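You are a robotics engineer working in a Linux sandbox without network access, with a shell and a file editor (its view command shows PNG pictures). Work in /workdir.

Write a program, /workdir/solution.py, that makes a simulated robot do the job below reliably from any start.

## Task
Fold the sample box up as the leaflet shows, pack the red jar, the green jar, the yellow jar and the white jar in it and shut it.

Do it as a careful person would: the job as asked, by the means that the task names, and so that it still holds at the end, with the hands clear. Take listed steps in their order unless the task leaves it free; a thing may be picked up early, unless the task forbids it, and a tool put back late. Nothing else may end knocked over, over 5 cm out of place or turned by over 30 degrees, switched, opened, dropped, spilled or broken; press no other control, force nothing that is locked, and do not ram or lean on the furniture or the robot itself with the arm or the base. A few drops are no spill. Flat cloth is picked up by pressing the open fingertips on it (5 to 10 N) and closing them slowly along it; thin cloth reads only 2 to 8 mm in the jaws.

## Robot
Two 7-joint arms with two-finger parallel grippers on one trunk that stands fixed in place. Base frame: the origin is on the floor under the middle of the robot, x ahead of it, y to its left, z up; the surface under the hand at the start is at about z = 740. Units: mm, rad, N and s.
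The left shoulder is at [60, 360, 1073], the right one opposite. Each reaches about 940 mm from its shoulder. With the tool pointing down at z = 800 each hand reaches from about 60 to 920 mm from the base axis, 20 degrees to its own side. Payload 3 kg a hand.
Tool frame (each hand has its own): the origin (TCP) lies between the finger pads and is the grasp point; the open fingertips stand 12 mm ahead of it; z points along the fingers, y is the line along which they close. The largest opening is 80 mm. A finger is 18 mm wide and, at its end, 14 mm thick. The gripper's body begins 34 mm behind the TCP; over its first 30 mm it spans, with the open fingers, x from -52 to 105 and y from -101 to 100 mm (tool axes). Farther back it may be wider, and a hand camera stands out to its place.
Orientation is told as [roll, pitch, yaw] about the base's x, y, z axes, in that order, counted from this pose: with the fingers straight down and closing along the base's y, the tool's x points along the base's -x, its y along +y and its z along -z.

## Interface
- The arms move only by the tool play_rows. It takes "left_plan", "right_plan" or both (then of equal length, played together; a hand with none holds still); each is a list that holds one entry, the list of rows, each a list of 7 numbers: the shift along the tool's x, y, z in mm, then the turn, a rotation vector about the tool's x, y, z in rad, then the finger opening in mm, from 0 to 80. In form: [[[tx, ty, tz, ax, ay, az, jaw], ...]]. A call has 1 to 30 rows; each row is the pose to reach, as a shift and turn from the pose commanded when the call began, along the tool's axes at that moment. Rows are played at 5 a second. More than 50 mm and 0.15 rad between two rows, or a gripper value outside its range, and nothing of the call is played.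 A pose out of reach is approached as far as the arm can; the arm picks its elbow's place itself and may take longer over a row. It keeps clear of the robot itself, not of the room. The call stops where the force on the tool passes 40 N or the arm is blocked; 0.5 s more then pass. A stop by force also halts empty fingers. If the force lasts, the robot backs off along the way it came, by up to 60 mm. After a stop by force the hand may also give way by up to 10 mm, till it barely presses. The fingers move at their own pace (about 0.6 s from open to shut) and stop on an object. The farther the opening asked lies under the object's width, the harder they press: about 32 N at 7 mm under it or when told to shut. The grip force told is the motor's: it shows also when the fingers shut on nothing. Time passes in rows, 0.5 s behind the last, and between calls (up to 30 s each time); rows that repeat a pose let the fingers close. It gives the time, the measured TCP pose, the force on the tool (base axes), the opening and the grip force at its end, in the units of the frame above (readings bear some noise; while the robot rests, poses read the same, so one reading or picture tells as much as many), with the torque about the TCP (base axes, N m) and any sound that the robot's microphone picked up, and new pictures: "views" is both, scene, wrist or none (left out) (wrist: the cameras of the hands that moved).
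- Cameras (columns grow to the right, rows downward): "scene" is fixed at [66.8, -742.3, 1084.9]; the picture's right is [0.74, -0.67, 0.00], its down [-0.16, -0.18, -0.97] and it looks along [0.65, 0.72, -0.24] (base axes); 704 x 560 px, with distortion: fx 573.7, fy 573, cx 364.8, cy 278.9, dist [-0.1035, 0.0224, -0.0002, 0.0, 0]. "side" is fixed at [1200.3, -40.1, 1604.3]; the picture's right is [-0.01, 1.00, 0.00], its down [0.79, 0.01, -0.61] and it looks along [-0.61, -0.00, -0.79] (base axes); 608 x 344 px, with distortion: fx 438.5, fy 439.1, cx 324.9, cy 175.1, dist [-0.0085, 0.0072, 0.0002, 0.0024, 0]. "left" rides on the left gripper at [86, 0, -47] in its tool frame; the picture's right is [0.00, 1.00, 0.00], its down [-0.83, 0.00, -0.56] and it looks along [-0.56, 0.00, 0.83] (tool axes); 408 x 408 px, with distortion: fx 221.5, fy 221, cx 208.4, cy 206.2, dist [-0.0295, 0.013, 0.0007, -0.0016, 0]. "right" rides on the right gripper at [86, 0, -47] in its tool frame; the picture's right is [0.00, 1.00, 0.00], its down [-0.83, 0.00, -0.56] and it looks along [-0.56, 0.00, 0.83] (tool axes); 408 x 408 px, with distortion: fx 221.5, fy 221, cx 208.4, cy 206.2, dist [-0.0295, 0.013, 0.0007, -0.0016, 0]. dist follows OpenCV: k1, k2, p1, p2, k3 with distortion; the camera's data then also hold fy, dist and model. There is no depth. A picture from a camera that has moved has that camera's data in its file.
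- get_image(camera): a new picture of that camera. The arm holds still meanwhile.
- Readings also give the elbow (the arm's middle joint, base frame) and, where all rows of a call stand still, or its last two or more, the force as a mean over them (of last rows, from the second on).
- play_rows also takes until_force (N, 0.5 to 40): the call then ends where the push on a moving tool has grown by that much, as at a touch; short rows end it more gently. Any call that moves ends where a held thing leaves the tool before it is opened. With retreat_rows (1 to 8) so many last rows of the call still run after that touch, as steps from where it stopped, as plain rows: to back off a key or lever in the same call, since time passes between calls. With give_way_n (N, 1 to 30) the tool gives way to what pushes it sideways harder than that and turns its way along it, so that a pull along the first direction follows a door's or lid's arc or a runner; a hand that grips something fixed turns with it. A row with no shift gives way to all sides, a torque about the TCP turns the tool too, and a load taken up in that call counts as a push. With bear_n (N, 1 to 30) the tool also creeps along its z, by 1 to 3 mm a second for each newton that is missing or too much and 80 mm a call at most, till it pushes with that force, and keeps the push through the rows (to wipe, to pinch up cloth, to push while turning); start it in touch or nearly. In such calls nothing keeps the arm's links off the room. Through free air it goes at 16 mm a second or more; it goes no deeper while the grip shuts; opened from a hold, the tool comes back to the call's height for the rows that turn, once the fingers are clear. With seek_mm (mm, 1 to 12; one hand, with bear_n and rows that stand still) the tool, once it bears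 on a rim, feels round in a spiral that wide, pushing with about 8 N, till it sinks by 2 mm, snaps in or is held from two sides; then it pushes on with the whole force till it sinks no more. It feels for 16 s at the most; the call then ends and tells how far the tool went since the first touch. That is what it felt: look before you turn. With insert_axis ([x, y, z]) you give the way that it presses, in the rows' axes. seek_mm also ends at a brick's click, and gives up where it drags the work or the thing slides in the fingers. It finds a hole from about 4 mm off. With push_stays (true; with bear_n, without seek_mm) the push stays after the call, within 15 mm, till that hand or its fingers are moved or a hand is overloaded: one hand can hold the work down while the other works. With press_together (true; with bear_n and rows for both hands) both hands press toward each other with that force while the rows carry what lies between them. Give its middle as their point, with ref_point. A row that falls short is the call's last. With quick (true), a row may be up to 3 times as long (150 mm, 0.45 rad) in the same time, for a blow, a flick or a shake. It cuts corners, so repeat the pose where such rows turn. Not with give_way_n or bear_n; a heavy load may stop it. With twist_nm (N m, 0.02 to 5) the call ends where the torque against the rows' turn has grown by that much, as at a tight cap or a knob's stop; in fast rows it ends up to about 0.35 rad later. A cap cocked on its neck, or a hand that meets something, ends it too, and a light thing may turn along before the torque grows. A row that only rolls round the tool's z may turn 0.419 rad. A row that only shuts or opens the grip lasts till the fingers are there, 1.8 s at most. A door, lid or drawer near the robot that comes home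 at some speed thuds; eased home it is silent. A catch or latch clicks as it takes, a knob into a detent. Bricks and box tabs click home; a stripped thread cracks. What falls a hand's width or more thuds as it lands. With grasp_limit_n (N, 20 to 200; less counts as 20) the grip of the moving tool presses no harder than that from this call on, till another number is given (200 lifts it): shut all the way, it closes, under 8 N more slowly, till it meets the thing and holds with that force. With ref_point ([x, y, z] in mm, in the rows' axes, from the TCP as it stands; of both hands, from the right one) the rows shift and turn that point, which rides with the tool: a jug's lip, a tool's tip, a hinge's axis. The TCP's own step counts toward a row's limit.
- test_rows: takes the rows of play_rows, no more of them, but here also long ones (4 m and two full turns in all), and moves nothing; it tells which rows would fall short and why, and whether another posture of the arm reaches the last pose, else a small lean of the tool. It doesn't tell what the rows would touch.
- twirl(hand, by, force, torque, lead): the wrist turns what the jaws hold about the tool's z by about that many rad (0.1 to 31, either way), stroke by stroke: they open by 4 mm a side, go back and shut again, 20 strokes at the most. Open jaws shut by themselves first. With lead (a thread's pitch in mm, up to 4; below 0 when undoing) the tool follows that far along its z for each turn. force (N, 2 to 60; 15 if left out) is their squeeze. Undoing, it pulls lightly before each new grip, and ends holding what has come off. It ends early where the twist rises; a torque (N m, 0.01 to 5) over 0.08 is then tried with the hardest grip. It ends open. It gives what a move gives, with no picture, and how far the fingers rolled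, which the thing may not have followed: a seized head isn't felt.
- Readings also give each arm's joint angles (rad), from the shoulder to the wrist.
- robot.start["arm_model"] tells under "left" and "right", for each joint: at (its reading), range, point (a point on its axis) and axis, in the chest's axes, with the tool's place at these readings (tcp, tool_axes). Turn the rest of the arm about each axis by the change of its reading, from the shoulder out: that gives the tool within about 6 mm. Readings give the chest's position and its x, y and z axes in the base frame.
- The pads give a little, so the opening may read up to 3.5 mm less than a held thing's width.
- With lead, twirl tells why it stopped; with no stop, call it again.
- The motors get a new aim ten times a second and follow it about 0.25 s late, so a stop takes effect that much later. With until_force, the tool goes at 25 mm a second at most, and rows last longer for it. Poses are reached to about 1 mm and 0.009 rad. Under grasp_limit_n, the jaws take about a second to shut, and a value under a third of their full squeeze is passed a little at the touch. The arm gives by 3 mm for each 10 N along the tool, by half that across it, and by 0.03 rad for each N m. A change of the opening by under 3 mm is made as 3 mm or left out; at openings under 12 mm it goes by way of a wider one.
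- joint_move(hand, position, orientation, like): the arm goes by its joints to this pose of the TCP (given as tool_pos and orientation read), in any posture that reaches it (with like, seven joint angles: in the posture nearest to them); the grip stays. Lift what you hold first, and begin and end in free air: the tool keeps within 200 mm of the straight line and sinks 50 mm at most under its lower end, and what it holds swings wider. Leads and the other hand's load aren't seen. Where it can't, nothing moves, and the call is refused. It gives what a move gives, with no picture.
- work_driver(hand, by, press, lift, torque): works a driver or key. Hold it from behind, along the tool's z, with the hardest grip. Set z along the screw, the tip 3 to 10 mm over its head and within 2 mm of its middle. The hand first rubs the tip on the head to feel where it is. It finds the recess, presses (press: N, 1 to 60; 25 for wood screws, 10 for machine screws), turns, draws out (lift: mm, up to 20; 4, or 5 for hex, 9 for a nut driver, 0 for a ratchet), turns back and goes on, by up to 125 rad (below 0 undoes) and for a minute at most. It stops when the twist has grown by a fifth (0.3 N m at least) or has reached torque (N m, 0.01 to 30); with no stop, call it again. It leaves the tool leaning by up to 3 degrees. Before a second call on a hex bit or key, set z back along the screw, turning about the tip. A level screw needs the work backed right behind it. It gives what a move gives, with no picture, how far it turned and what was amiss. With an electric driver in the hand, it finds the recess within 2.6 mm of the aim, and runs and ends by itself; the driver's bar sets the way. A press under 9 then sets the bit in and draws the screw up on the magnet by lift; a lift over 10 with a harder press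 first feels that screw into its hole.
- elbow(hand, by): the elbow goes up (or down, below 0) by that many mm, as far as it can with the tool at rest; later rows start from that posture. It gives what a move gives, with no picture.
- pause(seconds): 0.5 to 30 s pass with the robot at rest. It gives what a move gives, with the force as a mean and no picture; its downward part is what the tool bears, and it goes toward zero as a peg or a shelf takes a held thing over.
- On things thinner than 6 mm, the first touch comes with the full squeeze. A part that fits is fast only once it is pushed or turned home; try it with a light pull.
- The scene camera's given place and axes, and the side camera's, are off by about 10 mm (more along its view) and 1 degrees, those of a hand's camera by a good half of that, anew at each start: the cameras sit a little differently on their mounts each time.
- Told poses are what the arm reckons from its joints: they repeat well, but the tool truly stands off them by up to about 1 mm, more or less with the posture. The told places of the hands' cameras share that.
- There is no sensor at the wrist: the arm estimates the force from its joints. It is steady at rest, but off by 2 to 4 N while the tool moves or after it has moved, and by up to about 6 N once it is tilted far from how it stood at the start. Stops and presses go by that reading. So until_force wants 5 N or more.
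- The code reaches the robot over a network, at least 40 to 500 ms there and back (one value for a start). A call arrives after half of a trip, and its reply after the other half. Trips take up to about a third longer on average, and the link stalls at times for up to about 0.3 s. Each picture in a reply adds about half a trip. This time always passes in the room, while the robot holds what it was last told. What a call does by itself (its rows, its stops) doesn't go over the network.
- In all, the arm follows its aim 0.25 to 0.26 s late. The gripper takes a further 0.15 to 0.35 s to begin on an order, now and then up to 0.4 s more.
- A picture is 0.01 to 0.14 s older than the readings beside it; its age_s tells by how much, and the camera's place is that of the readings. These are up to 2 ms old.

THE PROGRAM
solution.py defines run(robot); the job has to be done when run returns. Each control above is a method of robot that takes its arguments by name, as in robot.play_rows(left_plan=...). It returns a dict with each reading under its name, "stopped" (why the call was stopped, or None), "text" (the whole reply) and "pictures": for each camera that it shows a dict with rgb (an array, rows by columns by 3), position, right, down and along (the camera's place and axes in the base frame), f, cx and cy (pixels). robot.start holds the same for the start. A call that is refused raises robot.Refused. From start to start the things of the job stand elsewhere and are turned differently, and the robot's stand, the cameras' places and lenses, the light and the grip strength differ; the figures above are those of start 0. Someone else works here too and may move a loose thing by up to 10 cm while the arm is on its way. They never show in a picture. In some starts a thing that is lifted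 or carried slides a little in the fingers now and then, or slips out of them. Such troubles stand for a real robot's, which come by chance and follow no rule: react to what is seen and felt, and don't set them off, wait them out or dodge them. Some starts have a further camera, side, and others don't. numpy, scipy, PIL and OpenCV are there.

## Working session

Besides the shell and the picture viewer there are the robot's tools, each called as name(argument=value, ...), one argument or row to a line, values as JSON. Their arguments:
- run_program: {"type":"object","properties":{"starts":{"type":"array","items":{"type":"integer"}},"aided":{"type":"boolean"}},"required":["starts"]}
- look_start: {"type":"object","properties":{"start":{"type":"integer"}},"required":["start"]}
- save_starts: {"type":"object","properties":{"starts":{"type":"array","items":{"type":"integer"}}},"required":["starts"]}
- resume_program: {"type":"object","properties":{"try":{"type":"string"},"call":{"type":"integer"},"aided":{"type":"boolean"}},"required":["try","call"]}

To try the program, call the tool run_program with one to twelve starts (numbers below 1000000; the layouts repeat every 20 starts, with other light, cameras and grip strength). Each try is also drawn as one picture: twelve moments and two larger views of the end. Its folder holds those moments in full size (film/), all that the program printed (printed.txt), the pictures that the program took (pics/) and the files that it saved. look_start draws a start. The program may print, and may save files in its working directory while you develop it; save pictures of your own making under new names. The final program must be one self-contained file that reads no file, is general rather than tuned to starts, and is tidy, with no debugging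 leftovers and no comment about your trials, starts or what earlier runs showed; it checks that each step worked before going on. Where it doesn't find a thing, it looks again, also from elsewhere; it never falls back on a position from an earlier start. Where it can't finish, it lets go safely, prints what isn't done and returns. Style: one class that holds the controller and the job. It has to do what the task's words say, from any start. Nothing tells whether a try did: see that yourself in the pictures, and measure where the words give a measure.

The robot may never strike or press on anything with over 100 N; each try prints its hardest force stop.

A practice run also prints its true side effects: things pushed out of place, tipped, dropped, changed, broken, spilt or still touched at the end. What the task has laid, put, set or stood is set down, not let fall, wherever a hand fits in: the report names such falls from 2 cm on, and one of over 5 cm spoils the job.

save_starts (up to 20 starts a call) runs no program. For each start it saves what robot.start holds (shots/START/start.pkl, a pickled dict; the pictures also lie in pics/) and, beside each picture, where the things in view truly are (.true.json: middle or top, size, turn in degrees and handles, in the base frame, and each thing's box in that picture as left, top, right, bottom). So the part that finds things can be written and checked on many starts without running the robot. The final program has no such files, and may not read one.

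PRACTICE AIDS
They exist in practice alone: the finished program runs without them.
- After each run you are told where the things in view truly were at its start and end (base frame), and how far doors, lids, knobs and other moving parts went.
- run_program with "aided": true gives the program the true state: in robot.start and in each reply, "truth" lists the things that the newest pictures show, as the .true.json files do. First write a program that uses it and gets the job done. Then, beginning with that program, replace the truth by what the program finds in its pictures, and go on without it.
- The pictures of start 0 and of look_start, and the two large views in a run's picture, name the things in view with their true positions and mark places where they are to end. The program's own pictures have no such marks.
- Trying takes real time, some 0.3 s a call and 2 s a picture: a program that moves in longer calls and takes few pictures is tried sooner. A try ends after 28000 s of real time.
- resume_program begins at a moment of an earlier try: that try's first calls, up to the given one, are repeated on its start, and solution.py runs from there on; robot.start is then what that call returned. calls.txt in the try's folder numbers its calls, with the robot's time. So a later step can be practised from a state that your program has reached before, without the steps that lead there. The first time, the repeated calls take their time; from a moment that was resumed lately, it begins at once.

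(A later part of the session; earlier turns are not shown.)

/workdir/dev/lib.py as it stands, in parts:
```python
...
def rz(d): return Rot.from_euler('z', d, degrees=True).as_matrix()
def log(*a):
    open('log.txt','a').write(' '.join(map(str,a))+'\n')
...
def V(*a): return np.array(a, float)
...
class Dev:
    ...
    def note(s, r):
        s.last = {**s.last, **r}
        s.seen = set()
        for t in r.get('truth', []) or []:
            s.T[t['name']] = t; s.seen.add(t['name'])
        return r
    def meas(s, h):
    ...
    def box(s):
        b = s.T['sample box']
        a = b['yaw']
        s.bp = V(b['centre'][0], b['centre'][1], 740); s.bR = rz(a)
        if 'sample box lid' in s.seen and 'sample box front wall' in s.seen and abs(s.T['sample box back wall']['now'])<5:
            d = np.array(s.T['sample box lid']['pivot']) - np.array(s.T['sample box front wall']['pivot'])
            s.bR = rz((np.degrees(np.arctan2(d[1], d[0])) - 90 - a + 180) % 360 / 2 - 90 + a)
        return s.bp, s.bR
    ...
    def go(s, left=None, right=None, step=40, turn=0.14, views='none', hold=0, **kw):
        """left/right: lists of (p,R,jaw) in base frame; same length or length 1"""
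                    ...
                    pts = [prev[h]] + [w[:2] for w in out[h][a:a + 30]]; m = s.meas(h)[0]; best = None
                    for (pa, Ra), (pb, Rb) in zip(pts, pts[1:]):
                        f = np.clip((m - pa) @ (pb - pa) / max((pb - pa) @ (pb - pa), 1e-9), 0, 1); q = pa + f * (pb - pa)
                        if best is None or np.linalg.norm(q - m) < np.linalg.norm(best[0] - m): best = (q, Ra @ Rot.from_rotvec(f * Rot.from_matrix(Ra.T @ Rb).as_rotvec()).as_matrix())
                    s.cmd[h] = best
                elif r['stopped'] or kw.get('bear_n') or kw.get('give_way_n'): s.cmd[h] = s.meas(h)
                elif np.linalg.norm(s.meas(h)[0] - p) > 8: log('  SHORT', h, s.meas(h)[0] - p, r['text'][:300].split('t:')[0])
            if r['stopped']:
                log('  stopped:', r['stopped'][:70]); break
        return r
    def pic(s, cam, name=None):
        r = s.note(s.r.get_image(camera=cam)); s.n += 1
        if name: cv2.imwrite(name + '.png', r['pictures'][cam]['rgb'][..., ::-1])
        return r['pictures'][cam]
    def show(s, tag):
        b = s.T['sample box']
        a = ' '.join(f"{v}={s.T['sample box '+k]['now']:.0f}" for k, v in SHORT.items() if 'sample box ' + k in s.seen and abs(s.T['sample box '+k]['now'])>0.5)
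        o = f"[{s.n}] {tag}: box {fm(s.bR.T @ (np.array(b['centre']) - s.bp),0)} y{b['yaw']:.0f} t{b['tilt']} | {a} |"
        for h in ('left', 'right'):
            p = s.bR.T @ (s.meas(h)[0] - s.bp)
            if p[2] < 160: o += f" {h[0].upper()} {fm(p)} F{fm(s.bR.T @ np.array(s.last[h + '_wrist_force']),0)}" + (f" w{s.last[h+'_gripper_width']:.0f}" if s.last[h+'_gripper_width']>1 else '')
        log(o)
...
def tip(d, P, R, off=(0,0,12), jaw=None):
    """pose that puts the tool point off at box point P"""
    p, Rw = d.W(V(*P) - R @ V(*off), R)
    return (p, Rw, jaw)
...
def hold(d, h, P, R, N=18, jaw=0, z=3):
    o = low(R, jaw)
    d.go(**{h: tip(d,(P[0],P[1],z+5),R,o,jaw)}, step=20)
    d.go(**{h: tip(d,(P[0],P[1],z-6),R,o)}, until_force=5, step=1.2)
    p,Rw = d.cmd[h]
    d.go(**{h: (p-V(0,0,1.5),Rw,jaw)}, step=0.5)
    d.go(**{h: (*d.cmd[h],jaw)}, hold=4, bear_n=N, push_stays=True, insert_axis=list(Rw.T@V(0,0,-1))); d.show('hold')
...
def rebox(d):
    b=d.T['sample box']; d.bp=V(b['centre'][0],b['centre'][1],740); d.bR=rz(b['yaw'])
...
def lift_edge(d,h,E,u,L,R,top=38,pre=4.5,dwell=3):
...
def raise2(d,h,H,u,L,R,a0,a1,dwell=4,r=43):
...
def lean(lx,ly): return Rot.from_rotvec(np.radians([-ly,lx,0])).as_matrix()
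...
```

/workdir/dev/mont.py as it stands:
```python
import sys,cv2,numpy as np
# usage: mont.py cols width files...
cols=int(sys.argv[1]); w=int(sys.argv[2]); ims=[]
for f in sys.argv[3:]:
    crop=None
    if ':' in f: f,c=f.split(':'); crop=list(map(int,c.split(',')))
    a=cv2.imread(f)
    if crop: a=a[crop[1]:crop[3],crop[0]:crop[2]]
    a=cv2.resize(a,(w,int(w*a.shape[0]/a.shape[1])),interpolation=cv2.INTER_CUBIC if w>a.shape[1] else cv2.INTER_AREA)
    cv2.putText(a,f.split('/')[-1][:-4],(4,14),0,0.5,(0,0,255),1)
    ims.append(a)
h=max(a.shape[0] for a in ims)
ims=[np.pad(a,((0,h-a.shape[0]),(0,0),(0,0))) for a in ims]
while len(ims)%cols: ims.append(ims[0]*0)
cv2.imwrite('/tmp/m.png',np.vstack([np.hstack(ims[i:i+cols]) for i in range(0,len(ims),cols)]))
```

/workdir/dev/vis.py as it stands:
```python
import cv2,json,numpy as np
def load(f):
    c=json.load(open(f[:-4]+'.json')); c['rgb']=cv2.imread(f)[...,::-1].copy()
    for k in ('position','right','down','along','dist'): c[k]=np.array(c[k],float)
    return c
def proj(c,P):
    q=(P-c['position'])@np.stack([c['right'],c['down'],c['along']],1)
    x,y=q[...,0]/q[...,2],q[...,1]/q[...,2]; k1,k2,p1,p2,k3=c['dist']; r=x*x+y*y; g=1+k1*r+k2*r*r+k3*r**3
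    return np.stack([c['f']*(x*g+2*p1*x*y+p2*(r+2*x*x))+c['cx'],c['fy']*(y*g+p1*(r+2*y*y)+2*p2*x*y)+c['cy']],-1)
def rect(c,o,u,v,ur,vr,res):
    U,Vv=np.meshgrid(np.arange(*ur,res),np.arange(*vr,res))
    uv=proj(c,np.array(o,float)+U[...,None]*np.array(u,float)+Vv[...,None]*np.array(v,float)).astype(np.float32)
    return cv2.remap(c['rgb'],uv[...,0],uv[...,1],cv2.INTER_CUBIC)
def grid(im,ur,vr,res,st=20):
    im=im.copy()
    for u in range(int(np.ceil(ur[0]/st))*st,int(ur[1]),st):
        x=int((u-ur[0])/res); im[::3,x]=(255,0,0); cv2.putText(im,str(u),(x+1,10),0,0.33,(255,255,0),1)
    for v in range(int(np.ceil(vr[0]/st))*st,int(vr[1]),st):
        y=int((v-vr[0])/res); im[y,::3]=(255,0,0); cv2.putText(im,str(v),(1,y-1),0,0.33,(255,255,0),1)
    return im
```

View /tmp/m.png

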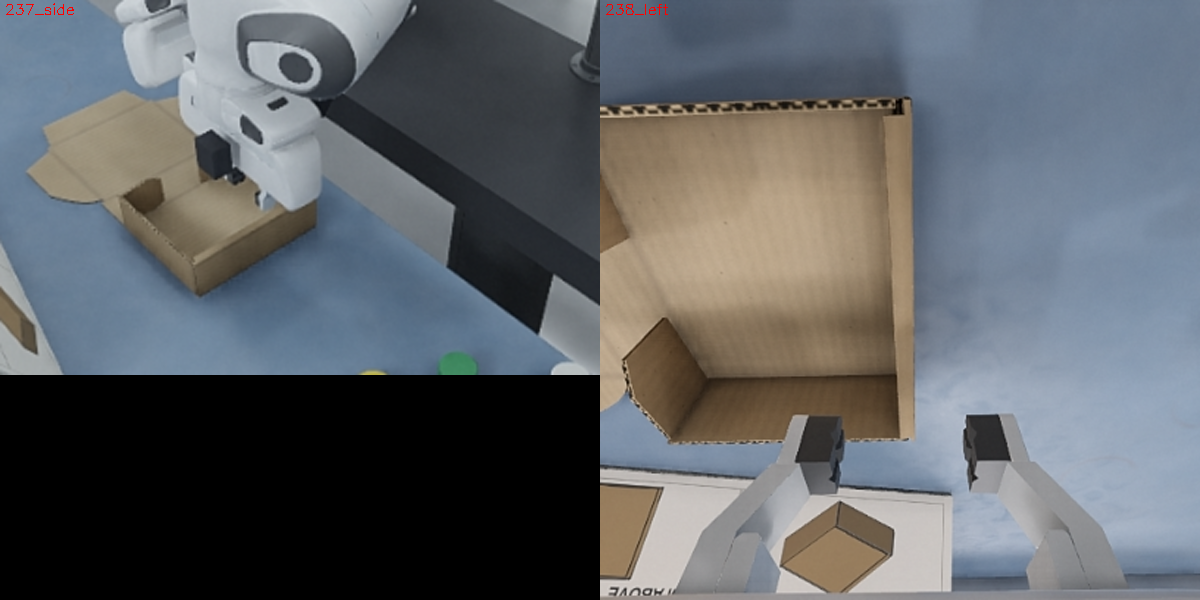

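```bash
cd /workdir; cat > dev/e14.py <<'EOF'
def run(robot):
    d = Dev(robot); d.pic('side'); d.box(); rebox(d); d.jaw.update(left=40,right=36)
    RR=rz(90)@D; RL=lean(0,-6)@rz(-90)@D; RP=lean(0,8)@RR
    d.go(right=tip(d,(150,240,110),RP,jaw=0))
    d.go(left=[tip(d,(0,0,110),RL,jaw=50),tip(d,(0,155,80),RL,jaw=50)])
    hold(d,'left',(0,155),RL,N=25,jaw=50)
    for sx in (1,-1):
        d.go(right=[tip(d,(sx*140,270,80),RP,jaw=0),tip(d,(sx*140,238,50),RP,jaw=0)])
        lift_edge(d,'right',(sx*122,238,0),(sx,0,0),40,RP,top=42,pre=4)
        raise2(d,'right',(sx*82,238,1.5),(sx,0,0),40,RP,14,130,dwell=6,r=31)
        d.go(right=tip(d,(sx*120,270,80),RP,jaw=0)); d.pic('side')
    d.go(right=tip(d,(0,335,60),D,jaw=0))
    lift_edge(d,'right',(0,316.5,0),(0,1,0),44,D,top=42,pre=4)
    d.go(right=tip(d,(0,335,50),RP,jaw=0))
    raise2(d,'right',(0,272.5,1.5),(0,1,0),44,RP,14,150,dwell=6,r=33)
    d.pic('side'); d.show('end'); d.pic('scene')
EOF
cat dev/lib.py dev/e14.py > solution.py
```

```text
(no output)
```

resume_program(
  try="025_start2",
  call=192,
  aided=true,
)

```text
start 2: the program ran to its end; ended at 433 s after 60 calls; force stops 1, the hardest at 42 N; side effects: none; picture: runs/026_start2/film.png
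truly, at the start (base frame, mm): sample box middle [470.0, -57.0, 741.0], turned 180.0 degrees; red jar middle [502.0, 350.0, 755.0], turned -162.0 degrees; sample box inside top [470.0, -58.0, 743.0], turned 180.0 degrees; green jar middle [417.0, 248.0, 755.0], turned 177.0 degrees; yellow jar middle [497.0, 210.0, 755.0], turned -104.0 degrees; white jar middle [342.0, 332.0, 755.0], turned 156.0 degrees; box leaflet middle [766.0, -203.0, 873.0], turned -100.0 degrees; sample box left side middle [583.0, -57.0, 741.0], turned to -0.0 degrees (shut 90.0, open 0.0); sample box left front ear middle [584.0, 45.0, 741.0], turned to -0.0 degrees (shut 90.0, open 0.0); sample box left back ear middle [582.0, -160.0, 741.0], turned to 0.0 degrees (shut 90.0, open 0.0); sample box front wall middle [471.0, 47.0, 741.0], turned to -0.0 degrees (shut 90.0, open 0.0); sample box back wall middle [469.0, -160.0, 741.0], turned to -0.0 degrees (shut 90.0, open 0.0); sample box wall top middle [471.0, 76.0, 741.0], turned to -0.0 degrees (shut 90.0, open 0.0); sample box inner wall middle [471.0, 106.0, 741.0], turned to -0.0 degrees (shut 90.0, open 0.0); sample box left lid wing middle [571.0, -262.0, 741.0], turned to 0.0 degrees (shut 90.0, open 0.0); sample box lid middle [469.0, -258.0, 741.0], turned to 0.0 degrees (shut 90.0, open 0.0)
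truly, at the end (base frame, mm): sample box middle [459.0, -99.0, 742.0], turned -180.0 degrees; red jar middle [502.0, 350.0, 755.0], turned -162.0 degrees; sample box inside top [459.0, -101.0, 743.0], turned -180.0 degrees; green jar middle [417.0, 248.0, 755.0], turned 177.0 degrees; yellow jar middle [497.0, 210.0, 755.0], turned -104.0 degrees; white jar middle [342.0, 332.0, 755.0], turned 156.0 degrees; sample box lid middle [460.0, -301.0, 741.0], turned to 0.0 degrees (shut 90.0, open 0.0); sample box back wall middle [460.0, -203.0, 742.0], turned to -0.0 degrees (shut 90.0, open 0.0); sample box left back ear middle [517.0, -175.0, 769.0], turned to 85.0 degrees (shut 90.0, open 0.0); sample box right back ear middle [402.0, -175.0, 768.0], turned to 87.0 degrees (shut 90.0, open 0.0); sample box left lid wing middle [562.0, -303.0, 742.0], turned to 1.4 degrees (shut 90.0, open 0.0); sample box right lid wing middle [358.0, -305.0, 742.0], turned to 0.5 degrees (shut 90.0, open 0.0); sample box lid flap middle [461.0, -394.0, 742.0], turned to 0.1 degrees (shut 90.0, open 0.0); sample box left side middle [546.0, -99.0, 768.0], turned to 88.6 degrees (shut 90.0, open 0.0); sample box right side middle [372.0, -100.0, 768.0], turned to 89.1 degrees (shut 90.0, open 0.0); sample box inner wall middle [458.0, -30.0, 770.0], turned to 100.6 degrees (shut 90.0, open 0.0)
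truly, parts that move: sample box left side turns from 90 (shut) to 0 (open) degrees: -0 at the start, -0 to 90.7 on the way, 88.6 at the end; sample box left front ear turns from 90 (shut) to 0 (open) degrees: -0 at the start, -0 to -0 on the way, -0 at the end; sample box left back ear turns from 90 (shut) to 0 (open) degrees: 0 at the start, 0 to 85.3 on the way, 85 at the end; sample box front wall turns from 90 (shut) to 0 (open) degrees: -0 at the start, -0 to 91 on the way, 89.6 at the end; sample box back wall turns from 90 (shut) to 0 (open) degrees: -0 at the start, -0.3 to 0.1 on the way, -0 at the end; sample box wall top turns from 90 (shut) to 0 (open) degrees: -0 at the start, -0 to 96.8 on the way, 77.5 at the end; sample box inner wall turns from 90 (shut) to 0 (open) degrees: -0 at the start, -0 to 105.4 on the way, 100.6 at the end; sample box left lid wing turns from 90 (shut) to 0 (open) degrees: 0 at the start, 0 to 1.4 on the way, 1.4 at the end
```

```bash
cd /workdir; sed -i 's/s\/Lbe=8. \/\/; /s\/Ls=8[89] Rs=[89][09] \/\/; s\/Lfe=90 \/\/; s\/Rfe=90 \/\/; s\/fw=90 \/\/; s\/Lbe=8. \/\/; /' dev/LL; dev/LL
```

```text
/workdir/runs/026_start2
  SHORT right [ 9.5 19.5  0.2] 
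  stopped: stopped in row 9 (left hand)
[7] hold: box (0,1,2) y-180 t0 | in=101 | L (-1.3,163.1,15.8) F(7,-7,26) w49 R F(2,-1,1)
  stopped: stopped in row 4 (left hand): the force on the tool passed its limit a
  stopped: stopped in row 1 (left hand): the arm was blocked (forearm on the othe
  stopped: stopped in row 3 (left hand): the arm was blocked (arm near the other 
  SHORT right [ 7.1  9.  26.4] 
  SHORT right [12.6 16.1 47.4] 
  SHORT right [12.7 16.2 47.7] 
  SHORT right [-3.3 16.2 47.6] 
[14] edge (114.0,238.0,-1.3): box (-0,-1,2) y-180 t0 | in=101 Lw=1 | L (-2.5,162.1,16.7) F(2,1,-1) w49 R F(2,-2,0)
  SHORT right [-7.3 16.2 47.6] 
  SHORT right [-6.8 15.  47.4] 
[16] lifted: box (-0,-1,2) y-180 t0 | in=101 Lw=1 | L (-2.5,162.1,16.7) F(2,1,-1) w49 R F(2,-2,-1)
  SHORT right [-6.8 14.8 47.4] 
[17] off: box (-0,-1,2) y-180 t0 | in=101 Lw=1 | L (-2.5,162.1,16.7) F(2,1,-1) w49 R F(2,-1,1)
  SHORT right [ 1.  15.1 32.2] 
  SHORT right [ 0.9 16.1 46.8] 
  SHORT right [-13.2  14.   53. ] 
[20] over: box (-0,-1,2) y-180 t0 | in=101 Lw=1 | L (-2.5,162.1,16.7) F(2,1,-1) w49 R F(2,-1,-0)
  SHORT right [-13.7  14.5  52.2] 
  SHORT right [-14.2  13.2  52.8] 
[22] rest: box (-0,-1,2) y-180 t0 | in=101 Lw=1 | L (-2.5,162.1,16.7) F(2,1,-1) w49 R F(2,-2,0)
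  SHORT right [-14.4  12.2  51.3] 
  SHORT right [-13.2  10.   53.2] 
  SHORT right [-13.7  11.3  53.3] 
  SHORT right [-13.2  12.6  54.1] 
  SHORT right [-13.1  12.2  54.1] 
  SHORT right [-13.2  12.4  53.4] 
  SHORT right [-0.1 12.6 53.7] 
[30] edge (-114.0,238.0,-1.3): box (-0,-1,2) y-180 t0 | Lw=1 | L (-2.5,162.1,16.7) F(1,1,-1) w49 R F(1,-1,0)
  SHORT right [ 3.9 12.6 53.7] 
  SHORT right [ 3.9 11.4 53.5] 
[32] lifted: box (-0,-1,2) y-180 t0 | Lw=1 | L (-2.5,162.2,16.7) F(0,0,-1) w49 R F(3,1,0)
  SHORT right [ 3.3 10.8 53.4] 
[33] off: box (-0,-1,2) y-180 t0 | Lw=1 | L (-2.5,162.1,16.9) F(0,0,-1) w49 R F(3,-2,1)
  SHORT right [ 3.2 10.4 54.2] 
  SHORT right [ 3.3 11.4 54. ] 
  SHORT right [31.5 11.  58.1] 
[36] over: box (-0,-1,2) y-180 t0 | in=101 Lw=1 | L (-2.5,162.1,16.7) F(0,-0,-1) w49 R F(2,-1,2)
  SHORT right [31.4 11.  58.2] 
  SHORT right [30.4  9.  58.6] 
[38] rest: box (-0,-1,2) y-180 t0 | Lw=1 | L (-2.5,162.1,16.6) F(0,-0,-1) w49 R F(1,-0,-0)
  SHORT right [30.3  9.2 58. ] 
  SHORT right [30.1 10.6 54. ] 
  SHORT right [30.1 11.8 54.2] 
  SHORT right [30.4 13.1 54.8] 
  SHORT right [30.2 14.  57.4] 
  SHORT right [30.5 13.6 57.2] 
  SHORT right [30.5 -2.5 57.2] 
[46] edge (-0.0,308.5,-1.3): box (-0,-1,2) y-180 t0 | in=101 Lw=1 | L (-2.5,162.1,16.7) F(2,0,-0) w49 R F(1,-2,0)
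  SHORT right [30.5 -6.5 57.2] 
  SHORT right [ 30.4 -11.1  53.5] 
[48] lifted: box (-0,-1,2) y-180 t0 | in=101 Lw=1 | L (-2.5,162.1,16.7) F(2,-0,-1) w49 R F(3,-1,1)
  SHORT right [ 29.  -10.9  53. ] 
[49] off: box (-0,-1,2) y-180 t0 | in=101 Lw=1 | L (-2.5,162.1,16.8) F(2,-0,-1) w49 R F(2,-0,0)
  SHORT right [ 29.8 -11.3  53.1] 
  SHORT right [ 29.7 -11.4  52.3] 
  SHORT right [30.3 -9.9 53. ] 
  SHORT right [ 30.6 -20.3  65.7] 
[53] over: box (-0,-1,2) y-180 t0 | in=101 Lw=1 | L (-2.5,162.1,16.7) F(-1,3,-1) w49 R F(2,1,1)
  SHORT right [ 30.  -20.6  62.9] 
  SHORT right [ 29.2 -22.8  62.5] 
[55] rest: box (-0,-1,2) y-180 t0 | in=101 Lw=1 | L (-2.5,162.2,16.6) F(-1,2,-0) w49 R F(3,-1,-0)
[56] end: box (-0,-1,2) y-180 t0 | in=101 Lw=1 | L (-2.5,162.2,16.6) F(-1,2,-0) w49 R F(3,-1,-0)
```

```bash
cd /workdir; ls runs/026_start2/film runs/026_start2/pics | grep png | tr '\n' ' '; python3 - <<'EOF'
import pickle,numpy as np
np.set_printoptions(precision=3,suppress=True)
s=pickle.load(open('shots/2/start.pkl','rb'))
print([k for k in s])
import pprint; pprint.pprint(s['arm_model'],width=200,compact=True)
EOF
python3 dev/mont.py 2 600 $(ls runs/026_start2/pics/*side.png | tail -3 | head -1) $(ls runs/026_start2/film/* | tail -3 | head -1)
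```

```text
00_285s.png 01_300s.png 02_317s.png 03_317s.png 04_334s.png 05_355s.png 06_374s.png 07_395s.png 08_416s.png 09_416s.png 10_433s.png 11_433s.png 239_left.png 240_side.png 266_side.png 285_side.png 303_side.png 304_scene.png ['stopped', 'text', 't', 'left_tool_pos', 'left_orientation', 'left_wrist_force', 'left_torque', 'left_gripper_width', 'left_gripper_force', 'left_joint angles', 'left_elbow', 'right_tool_pos', 'right_orientation', 'right_wrist_force', 'right_torque', 'right_gripper_width', 'right_gripper_force', 'right_joint angles', 'right_elbow', 'chest position', 'chest axes', 'pictures', 'arm_model']
{'left': {'at': [-0.38205, -0.35605, 0.02478, 2.5213, 0.0096, 0.97494, -0.36425],
          'axis': [[0.0, 0.0, -1.0], [-0.3728, 0.9279, 0.0], [0.3234, 0.1299, -0.9373], [-0.3512, 0.9363, 0.0086], [-0.7739, -0.2955, 0.5602], [-0.3563, 0.9344, 0.0006], [-0.0009, -0.001, 1.0]],
          'point': [[60.0, 360.0, 0.0], [60.0, 360.0, 0.0], [-42.2, 318.9, 296.2], [30.3, 345.9, 324.9], [370.9, 475.0, 178.1], [370.9, 475.0, 178.1], [453.3, 506.5, 71.3]],
          'range': [[-2.86234, 2.86234], [-1.72788, 1.72788], [-2.86234, 2.86234], [0.10472, 3.03687], [-2.86234, 2.86234], [-0.57596, 3.12414], [-3.64774, 2.07694]],
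          'slides': [False, False, False, False, False, False, False],
          'tcp': [453.4, 506.6, -28.7],
          'tool_axes': [[-1.0, -0.0001, -0.0009], [-0.0001, 1.0, 0.001], [0.0009, 0.001, -1.0]]},
 'right': {'at': [0.42918, 0.33406, 0.08395, 1.65579, -0.0295, 1.15244, 0.52028],
           'axis': [[0.0, 0.0, 1.0], [-0.4161, 0.9093, 0.0], [0.2982, 0.1365, 0.9447], [-0.4867, 0.8732, 0.0275], [0.7928, 0.4547, -0.4058], [-0.4973, 0.8676, 0.0005], [0.0002, 0.0007, -1.0]],
           'point': [[60.0, -360.0, 0.0], [60.0, -360.0, 0.0], [154.2, -316.9, 298.5], [222.0, -278.3, 271.6], [556.7, -89.2, 191.1], [556.7, -89.2, 191.1], [633.1, -45.3, 84.2]],
           'range': [[-2.86234, 2.86234], [-1.72788, 1.72788], [-2.86234, 2.86234], [0.10472, 3.03687], [-2.86234, 2.86234], [-0.57596, 3.12414], [-3.64774, 2.07694]],
           'slides': [False, False, False, False, False, False, False],
           'tcp': [633.1, -45.3, -15.8],
           'tool_axes': [[-1.0, -0.0001, -0.0002], [-0.0001, 1.0, 0.0007], [0.0002, 0.0007, -1.0]]}}
```

View /tmp/m.png

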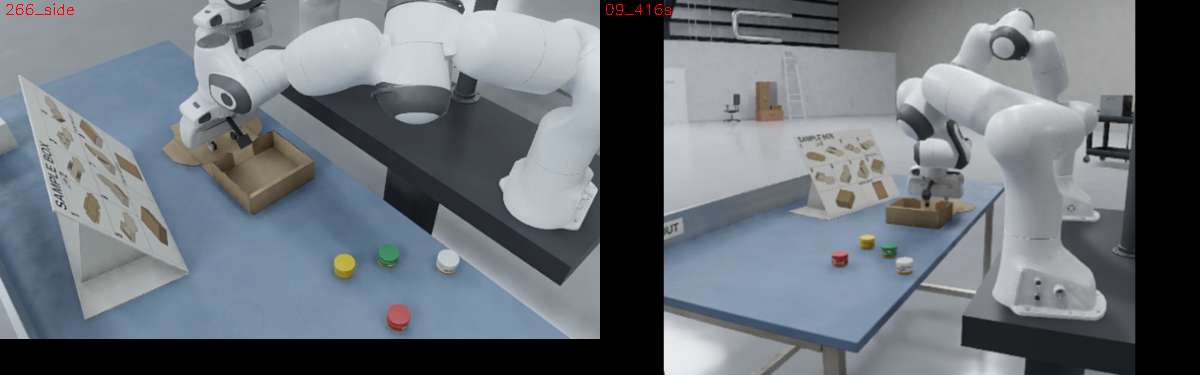

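```bash
cd /workdir; cat > dev/lay.py <<'EOF'
import json,glob,numpy as np,cv2,sys,pickle
sys.path.insert(0,'/workdir/dev')
from vis import *
def truth(n):
    T={}
    for f in glob.glob(f'/workdir/shots/{n}/pics/*.true.json'):
        t=json.load(open(f))
        for x in (t if isinstance(t,list) else t.get('things',[])): T[x['name']]=x
    return T
HALF=[(0,-189),(31,-189),(31,-192),(64,-192),(64,-189),(81,-189),(83,-133),(87,-131),(128,-131),(138,-113),(138,-73),(140,-73),(140,73),(138,73),(138,113),(128,131),(87,131),(83,135),(95,143),(110,160),(122,182),(128,184),(128,250),(83,265),(83,272),(80,273),(68,316.5),(0,316.5)]
OUT=np.array(HALF+[(-x,y) for x,y in HALF[::-1]],float)
if __name__=='__main__':
    tiles=[]
    for n in range(20):
        T=truth(n); res=4.5
        ims=[]
        acc=None
        for cam in ('scene','side','right','left'):
            f=f'/workdir/shots/{n}/pics/000_{cam}.png'
            try: c=load(f)
            except Exception: continue
            U,Vv=np.meshgrid(np.arange(700,-700,-res),np.arange(1200,100,-res)); P=np.stack([Vv,U,0*U+740],-1)
            uv=proj(c,P).astype(np.float32); q=(P-c['position']); ok=(q@c['along']>0.55*np.linalg.norm(q,axis=-1))
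            im=cv2.remap(c['rgb'],uv[...,0],uv[...,1],cv2.INTER_LINEAR).astype(float)
            b=(im[...,2]>im[...,0]*1.2+5)&ok
            acc=b if acc is None else acc|b
        im=np.full(acc.shape+(3,),255,np.uint8); im[acc]=(255,210,170)
        px=lambda p:(int((700-p[1])/res),int((1200-p[0])/res))
        b=T['sample box']; a=np.radians(b['yaw']); R=np.array([[np.cos(a),-np.sin(a)],[np.sin(a),np.cos(a)]])
        cv2.fillPoly(im,[np.array([px(p) for p in OUT@R.T+b['centre'][:2]])],(90,150,200))
        s=''
        for j,col in (('red',(0,0,255)),('green',(0,160,0)),('yellow',(0,200,230)),('white',(90,90,90))):
            if j+' jar' in T: cv2.circle(im,px(T[j+' jar']['centre']),4,col,-1)
        if 'box leaflet' in T:
            l=T['box leaflet']; a=np.radians(l['yaw']); R2=np.array([[np.cos(a),-np.sin(a)],[np.sin(a),np.cos(a)]])
            cv2.polylines(im,[np.array([px(p) for p in np.array([[1,1],[1,-1],[-1,-1],[-1,1]])*np.array(l['size'][:2])/2@R2.T+l['centre'][:2]])],True,(0,0,0),1)
        cv2.circle(im,px((60,360)),int(790/res),(0,0,255),1); cv2.circle(im,px((60,-360)),int(790/res),(0,150,0),1); cv2.circle(im,px((60,-360)),int(300/res),(0,150,0),1)
        cv2.putText(im,f"{n}: {b['centre'][0]:.0f},{b['centre'][1]:.0f} y{b['yaw']%360:.0f}",(3,14),0,0.5,(0,0,0),1); cv2.rectangle(im,(0,0),im.shape[1::-1],(0,0,0))
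        tiles.append(im)
    cv2.imwrite('/tmp/m.png',np.vstack([np.hstack(tiles[i:i+5]) for i in range(0,20,5)]))
EOF
python3 dev/lay.py
```

```text
(no output)
```

View /tmp/m.png

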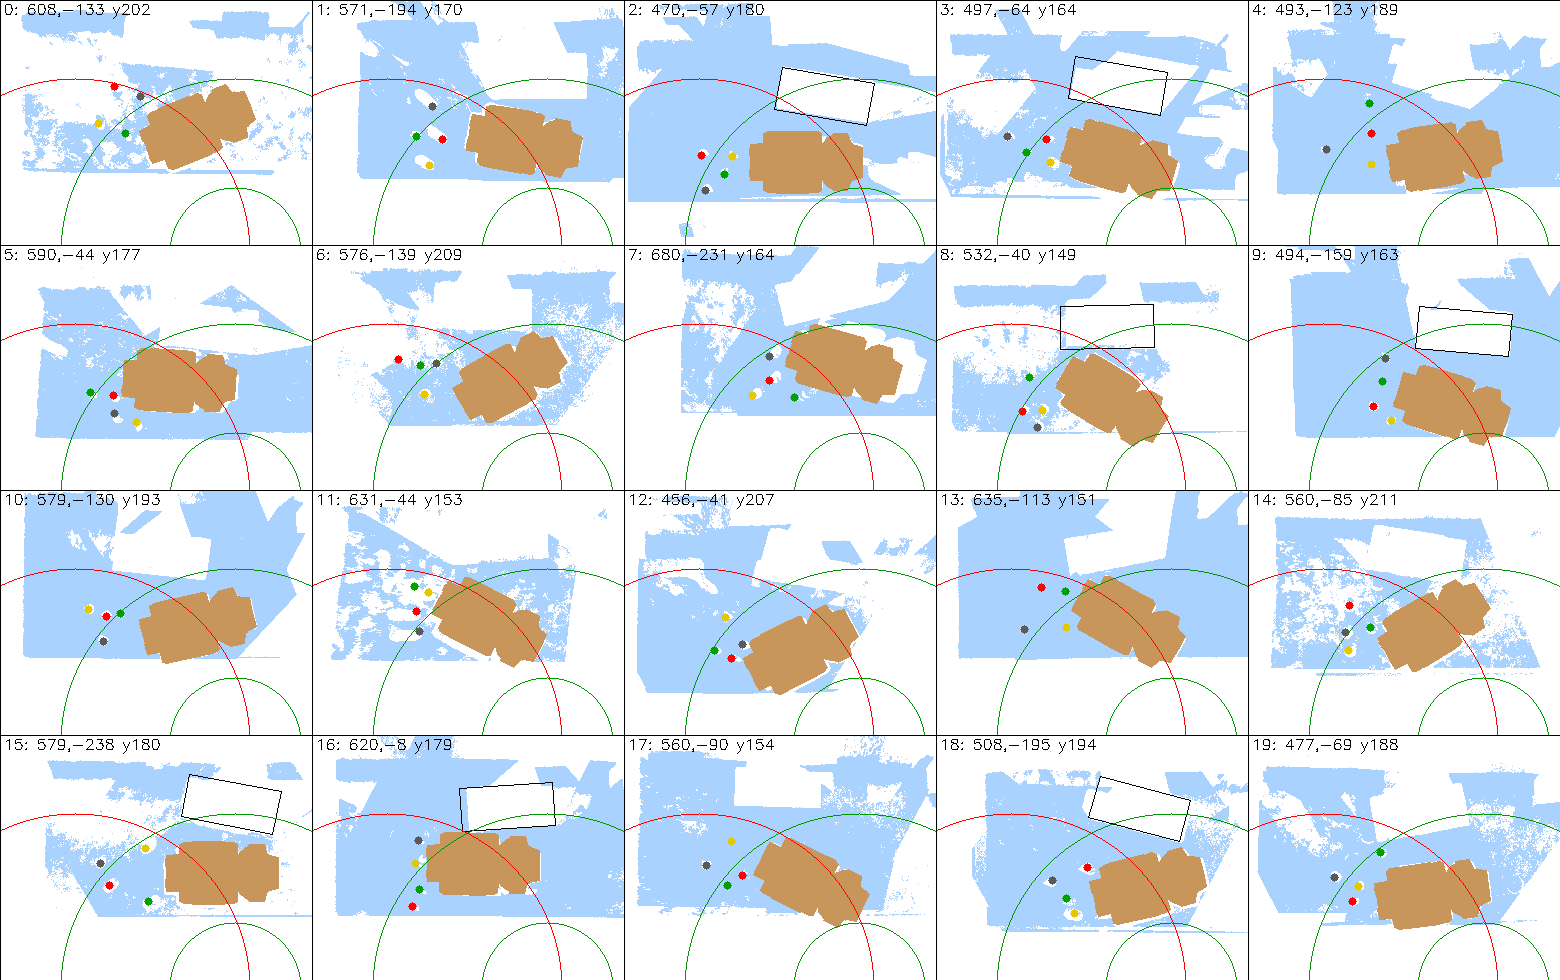

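```bash
cd /workdir; python3 - <<'EOF'
s=open('dev/lib.py').read()
s=s.replace("""        s.seen = set()
""","""        s.seen = set()
        open('q.txt','a').write(' '.join(map(str,[s.n,*s.last['left_joint angles'],*s.last['right_joint angles']]))+'\\n')
""")
s=s.replace("log('  stopped:', r['stopped'][:70]); break","""log('  stopped:', r['stopped'][:110])
                if 'passed its limit' in r['stopped'] or 'blocked' in r['stopped']: raise SystemExit
                break""")
open('dev/lib.py','w').write(s)
EOF
cat > dev/arm.py <<'EOF'
import numpy as np
from scipy.spatial.transform import Rotation as Rot
DH=[(0,0,0),(0,0,-90),(0,316,90),(82.5,0,90),(-82.5,384,-90),(0,0,90),(88,0,90)]
LO=np.array([-2.86,-1.73,-2.86,-3.037,-2.86,0.017,-2.86]); HI=np.array([2.86,1.73,2.86,-0.105,2.86,3.717,2.86])
def panda(h,q):
    q=np.array(q,float); s=-1 if h=='left' else 1
    return np.array([s*q[0],q[1],s*q[2],-q[3],s*q[4],np.pi-q[5],s*q[6]+np.pi/4])
def told(h,p):
    s=-1 if h=='left' else 1
    return np.array([s*p[0],p[1],s*p[2],-p[3],s*p[4],np.pi-p[5],s*(p[6]-np.pi/4)])
def fk(h,p):
    T=np.eye(4); T[:3,3]=(60,360 if h=='left' else -360,1073); out=[]
    for (a,d,al),t in zip(DH,p):
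        ca,sa,c,s=np.cos(np.radians(al)),np.sin(np.radians(al)),np.cos(t),np.sin(t)
        T=T@np.array([[c,-s,0,a],[s*ca,c*ca,-sa,-d*sa],[s*sa,c*sa,ca,d*ca],[0,0,0,1]]); out.append(T)
    E=np.eye(4); E[:3,:3]=Rot.from_euler('z',135,degrees=True).as_matrix(); E[2,3]=207
    out.append(T@E); return out
SPH={0:[(0,0,-120,62),(0,0,-200,70),(0,0,-290,85),(0,-30,0,55),(0,-75,0,55)],1:[(0,0,30,55),(0,0,75,55),(0,-120,0,57),(0,-170,0,57)],
 2:[(0,0,-60,52),(0,0,-100,58),(80,60,0,52),(80,20,0,52)],3:[(0,0,20,52),(0,0,60,52),(-80,95,0,56),(-80,60,0,52)],
 4:[(0,30,0,50),(0,82,0,48),(0,0,-220,55),(0,52,-180,42),(0,80,-140,30),(0,85,-110,30),(0,90,-80,32),(0,92,-50,36)],
 5:[(0,0,0,48),(45,0,0,48),(88,35,0,45),(88,0,0,45),(88,-20,0,45)],6:[(0,0,75,45),(35,35,82,28),(48,48,85,24)],
 7:[(0,y,z,27) for y in(-75,-38,0,38,75) for z in(-60,-78)]+[(-35,0,-65,22),(88,0,-60,22),(50,0,-85,14),(0,0,0,14),(0,0,-20,24)]}
def spheres(h,p):
    F=fk(h,p); o=[]
    for k,L in SPH.items():
        L=np.array(L,float); o.append(np.c_[L[:,:3]@F[k][:3,:3].T+F[k][:3,3],L[:,3],np.full(len(L),k+1)])
    return np.vstack(o)
def gap(pl,pr):
    a,b=spheres('left',pl),spheres('right',pr)
    D=np.linalg.norm(a[:,None,:3]-b[None,:,:3],axis=-1)-a[:,None,3]-b[None,:,3]; i,j=np.unravel_index(D.argmin(),D.shape)
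    return D[i,j],int(a[i,4]),int(b[j,4])
def ik(h,P,R,p0,bias=0.0,it=60):
    p=np.array(p0,float)
    for i in range(it):
        F=fk(h,p); T=F[-1]; e=np.r_[(P-T[:3,3])/300,Rot.from_matrix(R@T[:3,:3].T).as_rotvec()]
        J=np.array([np.r_[np.cross(f[:3,2],T[:3,3]-f[:3,3])/300,f[:3,2]] for f in F[:7]]).T
        Ji=J.T@np.linalg.inv(J@J.T+1e-3*np.eye(6)); n=np.linalg.norm(e)
        dq=Ji@(e*min(1,0.3/max(n,1e-9)))
        if bias: dq+=(np.eye(7)-Ji@J)@(np.array([0,0,-p[2],0,0,0,0])*bias)*(i<it-10)
        p=np.clip(p+dq,LO,HI)
        if n<1e-4 and not bias: break
    return p,np.linalg.norm(e[:3])*300
if __name__=='__main__':
    import sys
    np.set_printoptions(precision=2,suppress=True,linewidth=200)
    for r in np.loadtxt(sys.argv[1]):
        pl,pr=panda('left',r[1:8]),panda('right',r[8:15])
        print(int(r[0]),'L',pl,fk('left',pl)[-1][:3,3].round(),'R',pr,fk('right',pr)[-1][:3,3].round(),'%.0f %d %d'%gap(pl,pr))
EOF
python3 - <<'EOF'
import sys,pickle; sys.path.insert(0,'/workdir/dev')
from arm import *
np.set_printoptions(precision=2,suppress=True)
s=pickle.load(open('/workdir/shots/2/start.pkl','rb'))
for h in('left','right'): print(fk(h,panda(h,s[h+'_joint angles']))[-1],s[h+'_tool_pos'],s[h+'_elbow'],fk(h,panda(h,s[h+'_joint angles']))[3][:3,3])
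EOF
cat dev/lib.py dev/e14.py > solution.py
```

```text
[[  -1.     -0.     -0.    452.87]
 [  -0.      1.     -0.    506.61]
 [   0.     -0.     -1.   1043.87]
 [   0.      0.      0.      1.  ]] [453.4, 506.6, 1044.2] [30.1, 346.1, 1398.1] [  30.27  345.92 1397.93]
[[  -1.     -0.      0.    633.18]
 [  -0.      1.      0.    -45.38]
 [  -0.      0.     -1.   1057.82]
 [   0.      0.      0.      1.  ]] [633.1, -45.3, 1057.1] [222.1, -277.9, 1345.0] [ 221.71 -278.42 1344.77]
```

resume_program(
  try="025_start2",
  call=192,
  aided=true,
)

```text
start 2: the program ran to its end; ended at 331 s after 8 calls; force stops 1, the hardest at 40 N; side effects: sample box lid is still touched; picture: runs/027_start2/film.png
truly, at the start (base frame, mm): sample box middle [470.0, -57.0, 741.0], turned 180.0 degrees; red jar middle [502.0, 350.0, 755.0], turned -162.0 degrees; sample box inside top [470.0, -58.0, 743.0], turned 180.0 degrees; green jar middle [417.0, 248.0, 755.0], turned 177.0 degrees; yellow jar middle [497.0, 210.0, 755.0], turned -104.0 degrees; white jar middle [342.0, 332.0, 755.0], turned 156.0 degrees; box leaflet middle [766.0, -203.0, 873.0], turned -100.0 degrees; sample box left side middle [583.0, -57.0, 741.0], turned to -0.0 degrees (shut 90.0, open 0.0); sample box left front ear middle [584.0, 45.0, 741.0], turned to -0.0 degrees (shut 90.0, open 0.0); sample box left back ear middle [582.0, -160.0, 741.0], turned to 0.0 degrees (shut 90.0, open 0.0); sample box front wall middle [471.0, 47.0, 741.0], turned to -0.0 degrees (shut 90.0, open 0.0); sample box back wall middle [469.0, -160.0, 741.0], turned to -0.0 degrees (shut 90.0, open 0.0); sample box wall top middle [471.0, 76.0, 741.0], turned to -0.0 degrees (shut 90.0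, open 0.0); sample box inner wall middle [471.0, 106.0, 741.0], turned to -0.0 degrees (shut 90.0, open 0.0); sample box left lid wing middle [571.0, -262.0, 741.0], turned to 0.0 degrees (shut 90.0, open 0.0); sample box lid middle [469.0, -258.0, 741.0], turned to 0.0 degrees (shut 90.0, open 0.0)
truly, at the end (base frame, mm): sample box middle [460.0, -100.0, 742.0], turned -180.0 degrees; red jar middle [502.0, 350.0, 755.0], turned -162.0 degrees; sample box inside top [460.0, -101.0, 743.0], turned -180.0 degrees; green jar middle [417.0, 248.0, 755.0], turned 177.0 degrees; yellow jar middle [497.0, 210.0, 755.0], turned -104.0 degrees; white jar middle [342.0, 332.0, 755.0], turned 156.0 degrees; sample box lid middle [461.0, -301.0, 741.0], turned to 0.1 degrees (shut 90.0, open 0.0); sample box back wall middle [460.0, -203.0, 741.0], turned to -0.0 degrees (shut 90.0, open 0.0); sample box right lid wing middle [358.0, -305.0, 742.0], turned to 0.6 degrees (shut 90.0, open 0.0); sample box right back ear middle [402.0, -175.0, 768.0], turned to 87.0 degrees (shut 90.0, open 0.0); sample box left back ear middle [518.0, -175.0, 769.0], turned to 85.0 degrees (shut 90.0, open 0.0); sample box left lid wing middle [563.0, -304.0, 742.0], turned to 0.3 degrees (shut 90.0, open 0.0); sample box lid flap middle [461.0, -394.0, 742.0], turned to 0.0 degrees (shut 90.0, open 0.0); sample box right side middle [373.0, -100.0, 768.0], turned to 89.2 degrees (shut 90.0, open 0.0); sample box left side middle [547.0, -99.0, 768.0], turned to 88.6 degrees (shut 90.0, open 0.0); sample box inner wall middle [459.0, -30.0, 770.0], turned to 100.7 degrees (shut 90.0, open 0.0)
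truly, parts that move: sample box left side turns from 90 (shut) to 0 (open) degrees: -0 at the start, -0 to 88.6 on the way, 88.6 at the end; sample box left front ear turns from 90 (shut) to 0 (open) degrees: -0 at the start, -0 to 89.6 on the way, 89.6 at the end; sample box left back ear turns from 90 (shut) to 0 (open) degrees: 0 at the start, 0 to 85.1 on the way, 85 at the end; sample box front wall turns from 90 (shut) to 0 (open) degrees: -0 at the start, -0 to 89.6 on the way, 89.6 at the end; sample box back wall turns from 90 (shut) to 0 (open) degrees: -0 at the start, -0.2 to -0 on the way, -0 at the end; sample box wall top turns from 90 (shut) to 0 (open) degrees: -0 at the start, -0 to 77.5 on the way, 77.5 at the end; sample box inner wall turns from 90 (shut) to 0 (open) degrees: -0 at the start, -0 to 101.6 on the way, 100.7 at the end; sample box left lid wing turns from 90 (shut) to 0 (open) degrees: 0 at the start, 0 to 0.3 on the way, 0.3 at the end
```

```bash
cd /workdir; dev/LL; python3 dev/arm.py $(ls -d runs/* | tail -1)/q.txt
```

```text
/workdir/runs/027_start2
  SHORT right [ 9.8 20.3  0. ] 
  stopped: stopped in row 9 (left hand)
[7] hold: box (0,1,2) y-180 t0 | in=101 | L (-0.7,164.1,15.6) F(5,-6,26) w49 R F(2,-2,-0)
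  stopped: stopped in row 4 (left hand): the force on the tool passed its limit at 40 N (the readings are from after the 
0 L [ 0.03  0.51 -0.78 -2.17  0.58  2.46 -0.36] [462. -26. 859.] R [-1.   -0.77  1.49 -2.83  1.67  1.95 -1.62] [ 372. -190.  861.] 65 8 8
0 L [ 0.03  0.51 -0.78 -2.17  0.58  2.46 -0.36] [462. -26. 859.] R [-1.   -0.77  1.49 -2.83  1.67  1.95 -1.62] [ 372. -190.  861.] 65 8 8
1 L [ 0.03  0.51 -0.78 -2.17  0.58  2.46 -0.36] [461. -26. 858.] R [-0.97 -1.33  1.48 -3.03  1.57  1.65 -1.67] [ 319. -322.  862.] 154 6 5
2 L [-0.34  1.08 -0.88 -1.44  0.88  2.2   0.96] [ 459. -253.  832.] R [-0.97 -1.33  1.48 -3.03  1.57  1.65 -1.67] [ 319. -321.  862.] 35 8 8
3 L [-0.41  1.22 -0.81 -1.34  0.94  2.26  0.95] [ 460. -262.  763.] R [-0.97 -1.33  1.48 -3.03  1.57  1.65 -1.67] [ 319. -322.  862.] 37 7 8
4 L [-0.41  1.23 -0.81 -1.33  0.94  2.26  0.95] [ 460. -263.  757.] R [-0.97 -1.33  1.48 -3.03  1.57  1.65 -1.67] [ 319. -321.  862.] 38 7 8
5 L [-0.41  1.23 -0.81 -1.33  0.94  2.26  0.95] [ 461. -262.  756.] R [-0.97 -1.33  1.48 -3.03  1.57  1.65 -1.67] [ 319. -321.  862.] 39 7 8
6 L [-0.42  1.23 -0.81 -1.32  0.93  2.26  0.96] [ 460. -265.  757.] R [-0.97 -1.33  1.48 -3.03  1.57  1.65 -1.67] [ 319. -321.  862.] 37 7 8
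7 L [-0.42  1.23 -0.8  -1.33  0.93  2.26  0.96] [ 460. -262.  755.] R [-1.11 -1.26  1.74 -2.96  1.8   1.75 -1.74] [ 331. -318.  805.] 26 6 5
```

```bash
cd /workdir; cat > dev/clr.py <<'EOF'
import sys; sys.path.insert(0,'/workdir/dev')
from arm import *
def rz(d): return Rot.from_euler('z', d, degrees=True).as_matrix()
def lean(lx,ly): return Rot.from_rotvec(np.radians([-ly,lx,0])).as_matrix()
D=np.diag([1.,-1,-1]); V=lambda *a:np.array(a,float)
def sol(h,B,P,R,sw=0):
    bR=rz(B[2]); p=V(B[0],B[1],740)+bR@(V(*P)-R@V(0,0,12)); Rw=bR@R
    sy=360 if h=='left' else -360; az=np.arctan2(p[1]-sy,p[0]-60)
    yaw=np.arctan2(-Rw[1,0],-Rw[0,0]); s=sw if h=='left' else -sw
    q0=V(az,0.6,0,-1.9,0,2.5,az-yaw+np.pi/4)
    q,e=ik(h,p,Rw,q0,bias=0.3,it=30)
    if sw:
        for i in range(6):
            q[2]+=0.6*(s-q[2]); q,e=ik(h,p,Rw,q,it=10)
    return q,e
def ev(B,L,Rs,sw=0):
    ql,el=sol('left',B,*L,sw); best=(1e9,); em=0
    for R in Rs:
        qr,er=sol('right',B,*R,sw); g=gap(ql,qr); em=max(em,er)
        if g[0]<best[0]: best=(*g,R[0][0])
    return '%4.0f(%d,%d,%4d)'%best+('L!' if el>2 else '  ')+('R!' if em>2 else '  ')
if __name__=='__main__':
    Bs=[(450,-60,180),(460,-200,180),(530,-230,180),(600,-230,180),(600,-40,180),(460,80,180),(600,0,180)]
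    print(Bs)
    for sw in (0,0.4):
      for l1,l2 in((12,0),(12,12),(20,12)):
        print('S1',sw,l1,l2,*[ev(B,((0,-60,3),lean(0,-l1)@rz(-90)@D),[((x,55,z),lean(0,l2)@rz(90)@D) for x,z in((154,1),(130,45),(-130,45),(-154,1))],sw) for B in Bs])
      for l1,l2 in((6,8),(6,20),(15,20)):
        print('S4',sw,l1,l2,*[ev(B,((0,160,3),lean(0,-l1)@rz(-90)@D),[((x,240,z),lean(0,l2)@rz(90)@D) for x,z in((136,1),(96,33),(70,27),(0,60),(-70,27),(-136,1))],sw) for B in Bs])
      print('S3',sw,*[ev(B,((0,-60,40),D),[((86,40,32),lean(0,30)@rz(90)@D)],sw) for B in Bs])
EOF
time python3 dev/clr.py
```

```text
[(450, -60, 180), (460, -200, 180), (530, -230, 180), (600, -230, 180), (600, -40, 180), (460, 80, 180), (600, 0, 180)]
S1 0 12 0   33(6,5,-154)       15(6,5,-154)       10(6,5,-130)       10(6,5,-130)       28(6,5,-154)       52(6,5,-154)       33(6,5,-154)    
S1 0 12 12   50(6,5,-154)       42(6,5,-130)  R!   42(6,5,-130)       43(6,5,-130)       55(6,5,-154)       68(6,5,-154)       59(6,5,-154)    
S1 0 20 12   76(6,5,-154)       71(6,5,-154)  R!   71(6,5,-154)       71(6,5,-154)       81(6,5,-154)       89(8,8,-130)       86(6,5,-154)    
S4 0 6 8  -57(6,5, -70)  R!  -43(6,5, -70)L!     -1(6,5,   0)L!     22(6,5,  70)L!    -45(6,5, -70)      -28(6,5, -70)      -38(6,5, -70)    
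S4 0 6 20  -10(6,5,  70)  R!   -4(6,5,  70)L!     40(6,5,  70)L!     63(6,5,  70)L!    -11(6,5, -70)      -11(6,5, -70)      -10(6,5, -70)    
S4 0 15 20   27(6,5,  70)  R!   27(6,5,  70)      109(6,5,  70)L!     83(6,5,  70)L!     28(6,5, -70)       27(6,5, -70)       29(6,5, -70)    
S3 0   10(8,8,  86)       10(8,8,  86)       10(8,8,  86)       10(8,8,  86)       10(8,8,  86)       10(8,8,  86)       10(8,8,  86)    
S1 0.4 12 0   17(6,5,-154)        4(6,5,-130)        1(6,5,-130)       -2(6,5,-154)       16(6,5,-154)       31(6,5,-130)       20(6,5,-154)    
S1 0.4 12 12   43(6,5,-130)       44(6,5,-130)       44(6,5,-130)       39(6,5,-154)       47(6,5,-130)       53(6,5,-130)       51(6,5,-130)    
S1 0.4 20 12   59(6,5, 130)       53(6,5, 130)       66(6,5, 130)       56(6,5, 154)       74(6,5,-154)       76(6,5,-130)       77(6,5,-154)    
S4 0.4 6 8  -54(6,5, -70)      -46(6,5,   0)L!     21(6,5,  70)L!    303(8,2, 136)L!    -58(6,5, -70)      -50(6,5, -70)      -55(6,5, -70)    
S4 0.4 6 20  -10(6,5,  70)       -3(6,5,  70)L!     78(6,5,  96)L!    304(8,2,-136)L!     -8(6,5, -70)       -7(6,5, -70)      -10(6,5, -70)    
S4 0.4 15 20   27(6,5,  70)       28(6,5,  70)       59(6,5,  70)L!    148(6,5, 136)L!     28(6,5, -70)       25(6,5,  70)       27(6,5, -70)    
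S3 0.4   10(8,8,  86)       10(8,8,  86)       10(8,8,  86)       10(8,8,  86)       10(8,8,  86)       10(8,8,  86)       10(8,8,  86)    
real	0m7.129s
user	0m7.204s
sys	0m0.056s
```

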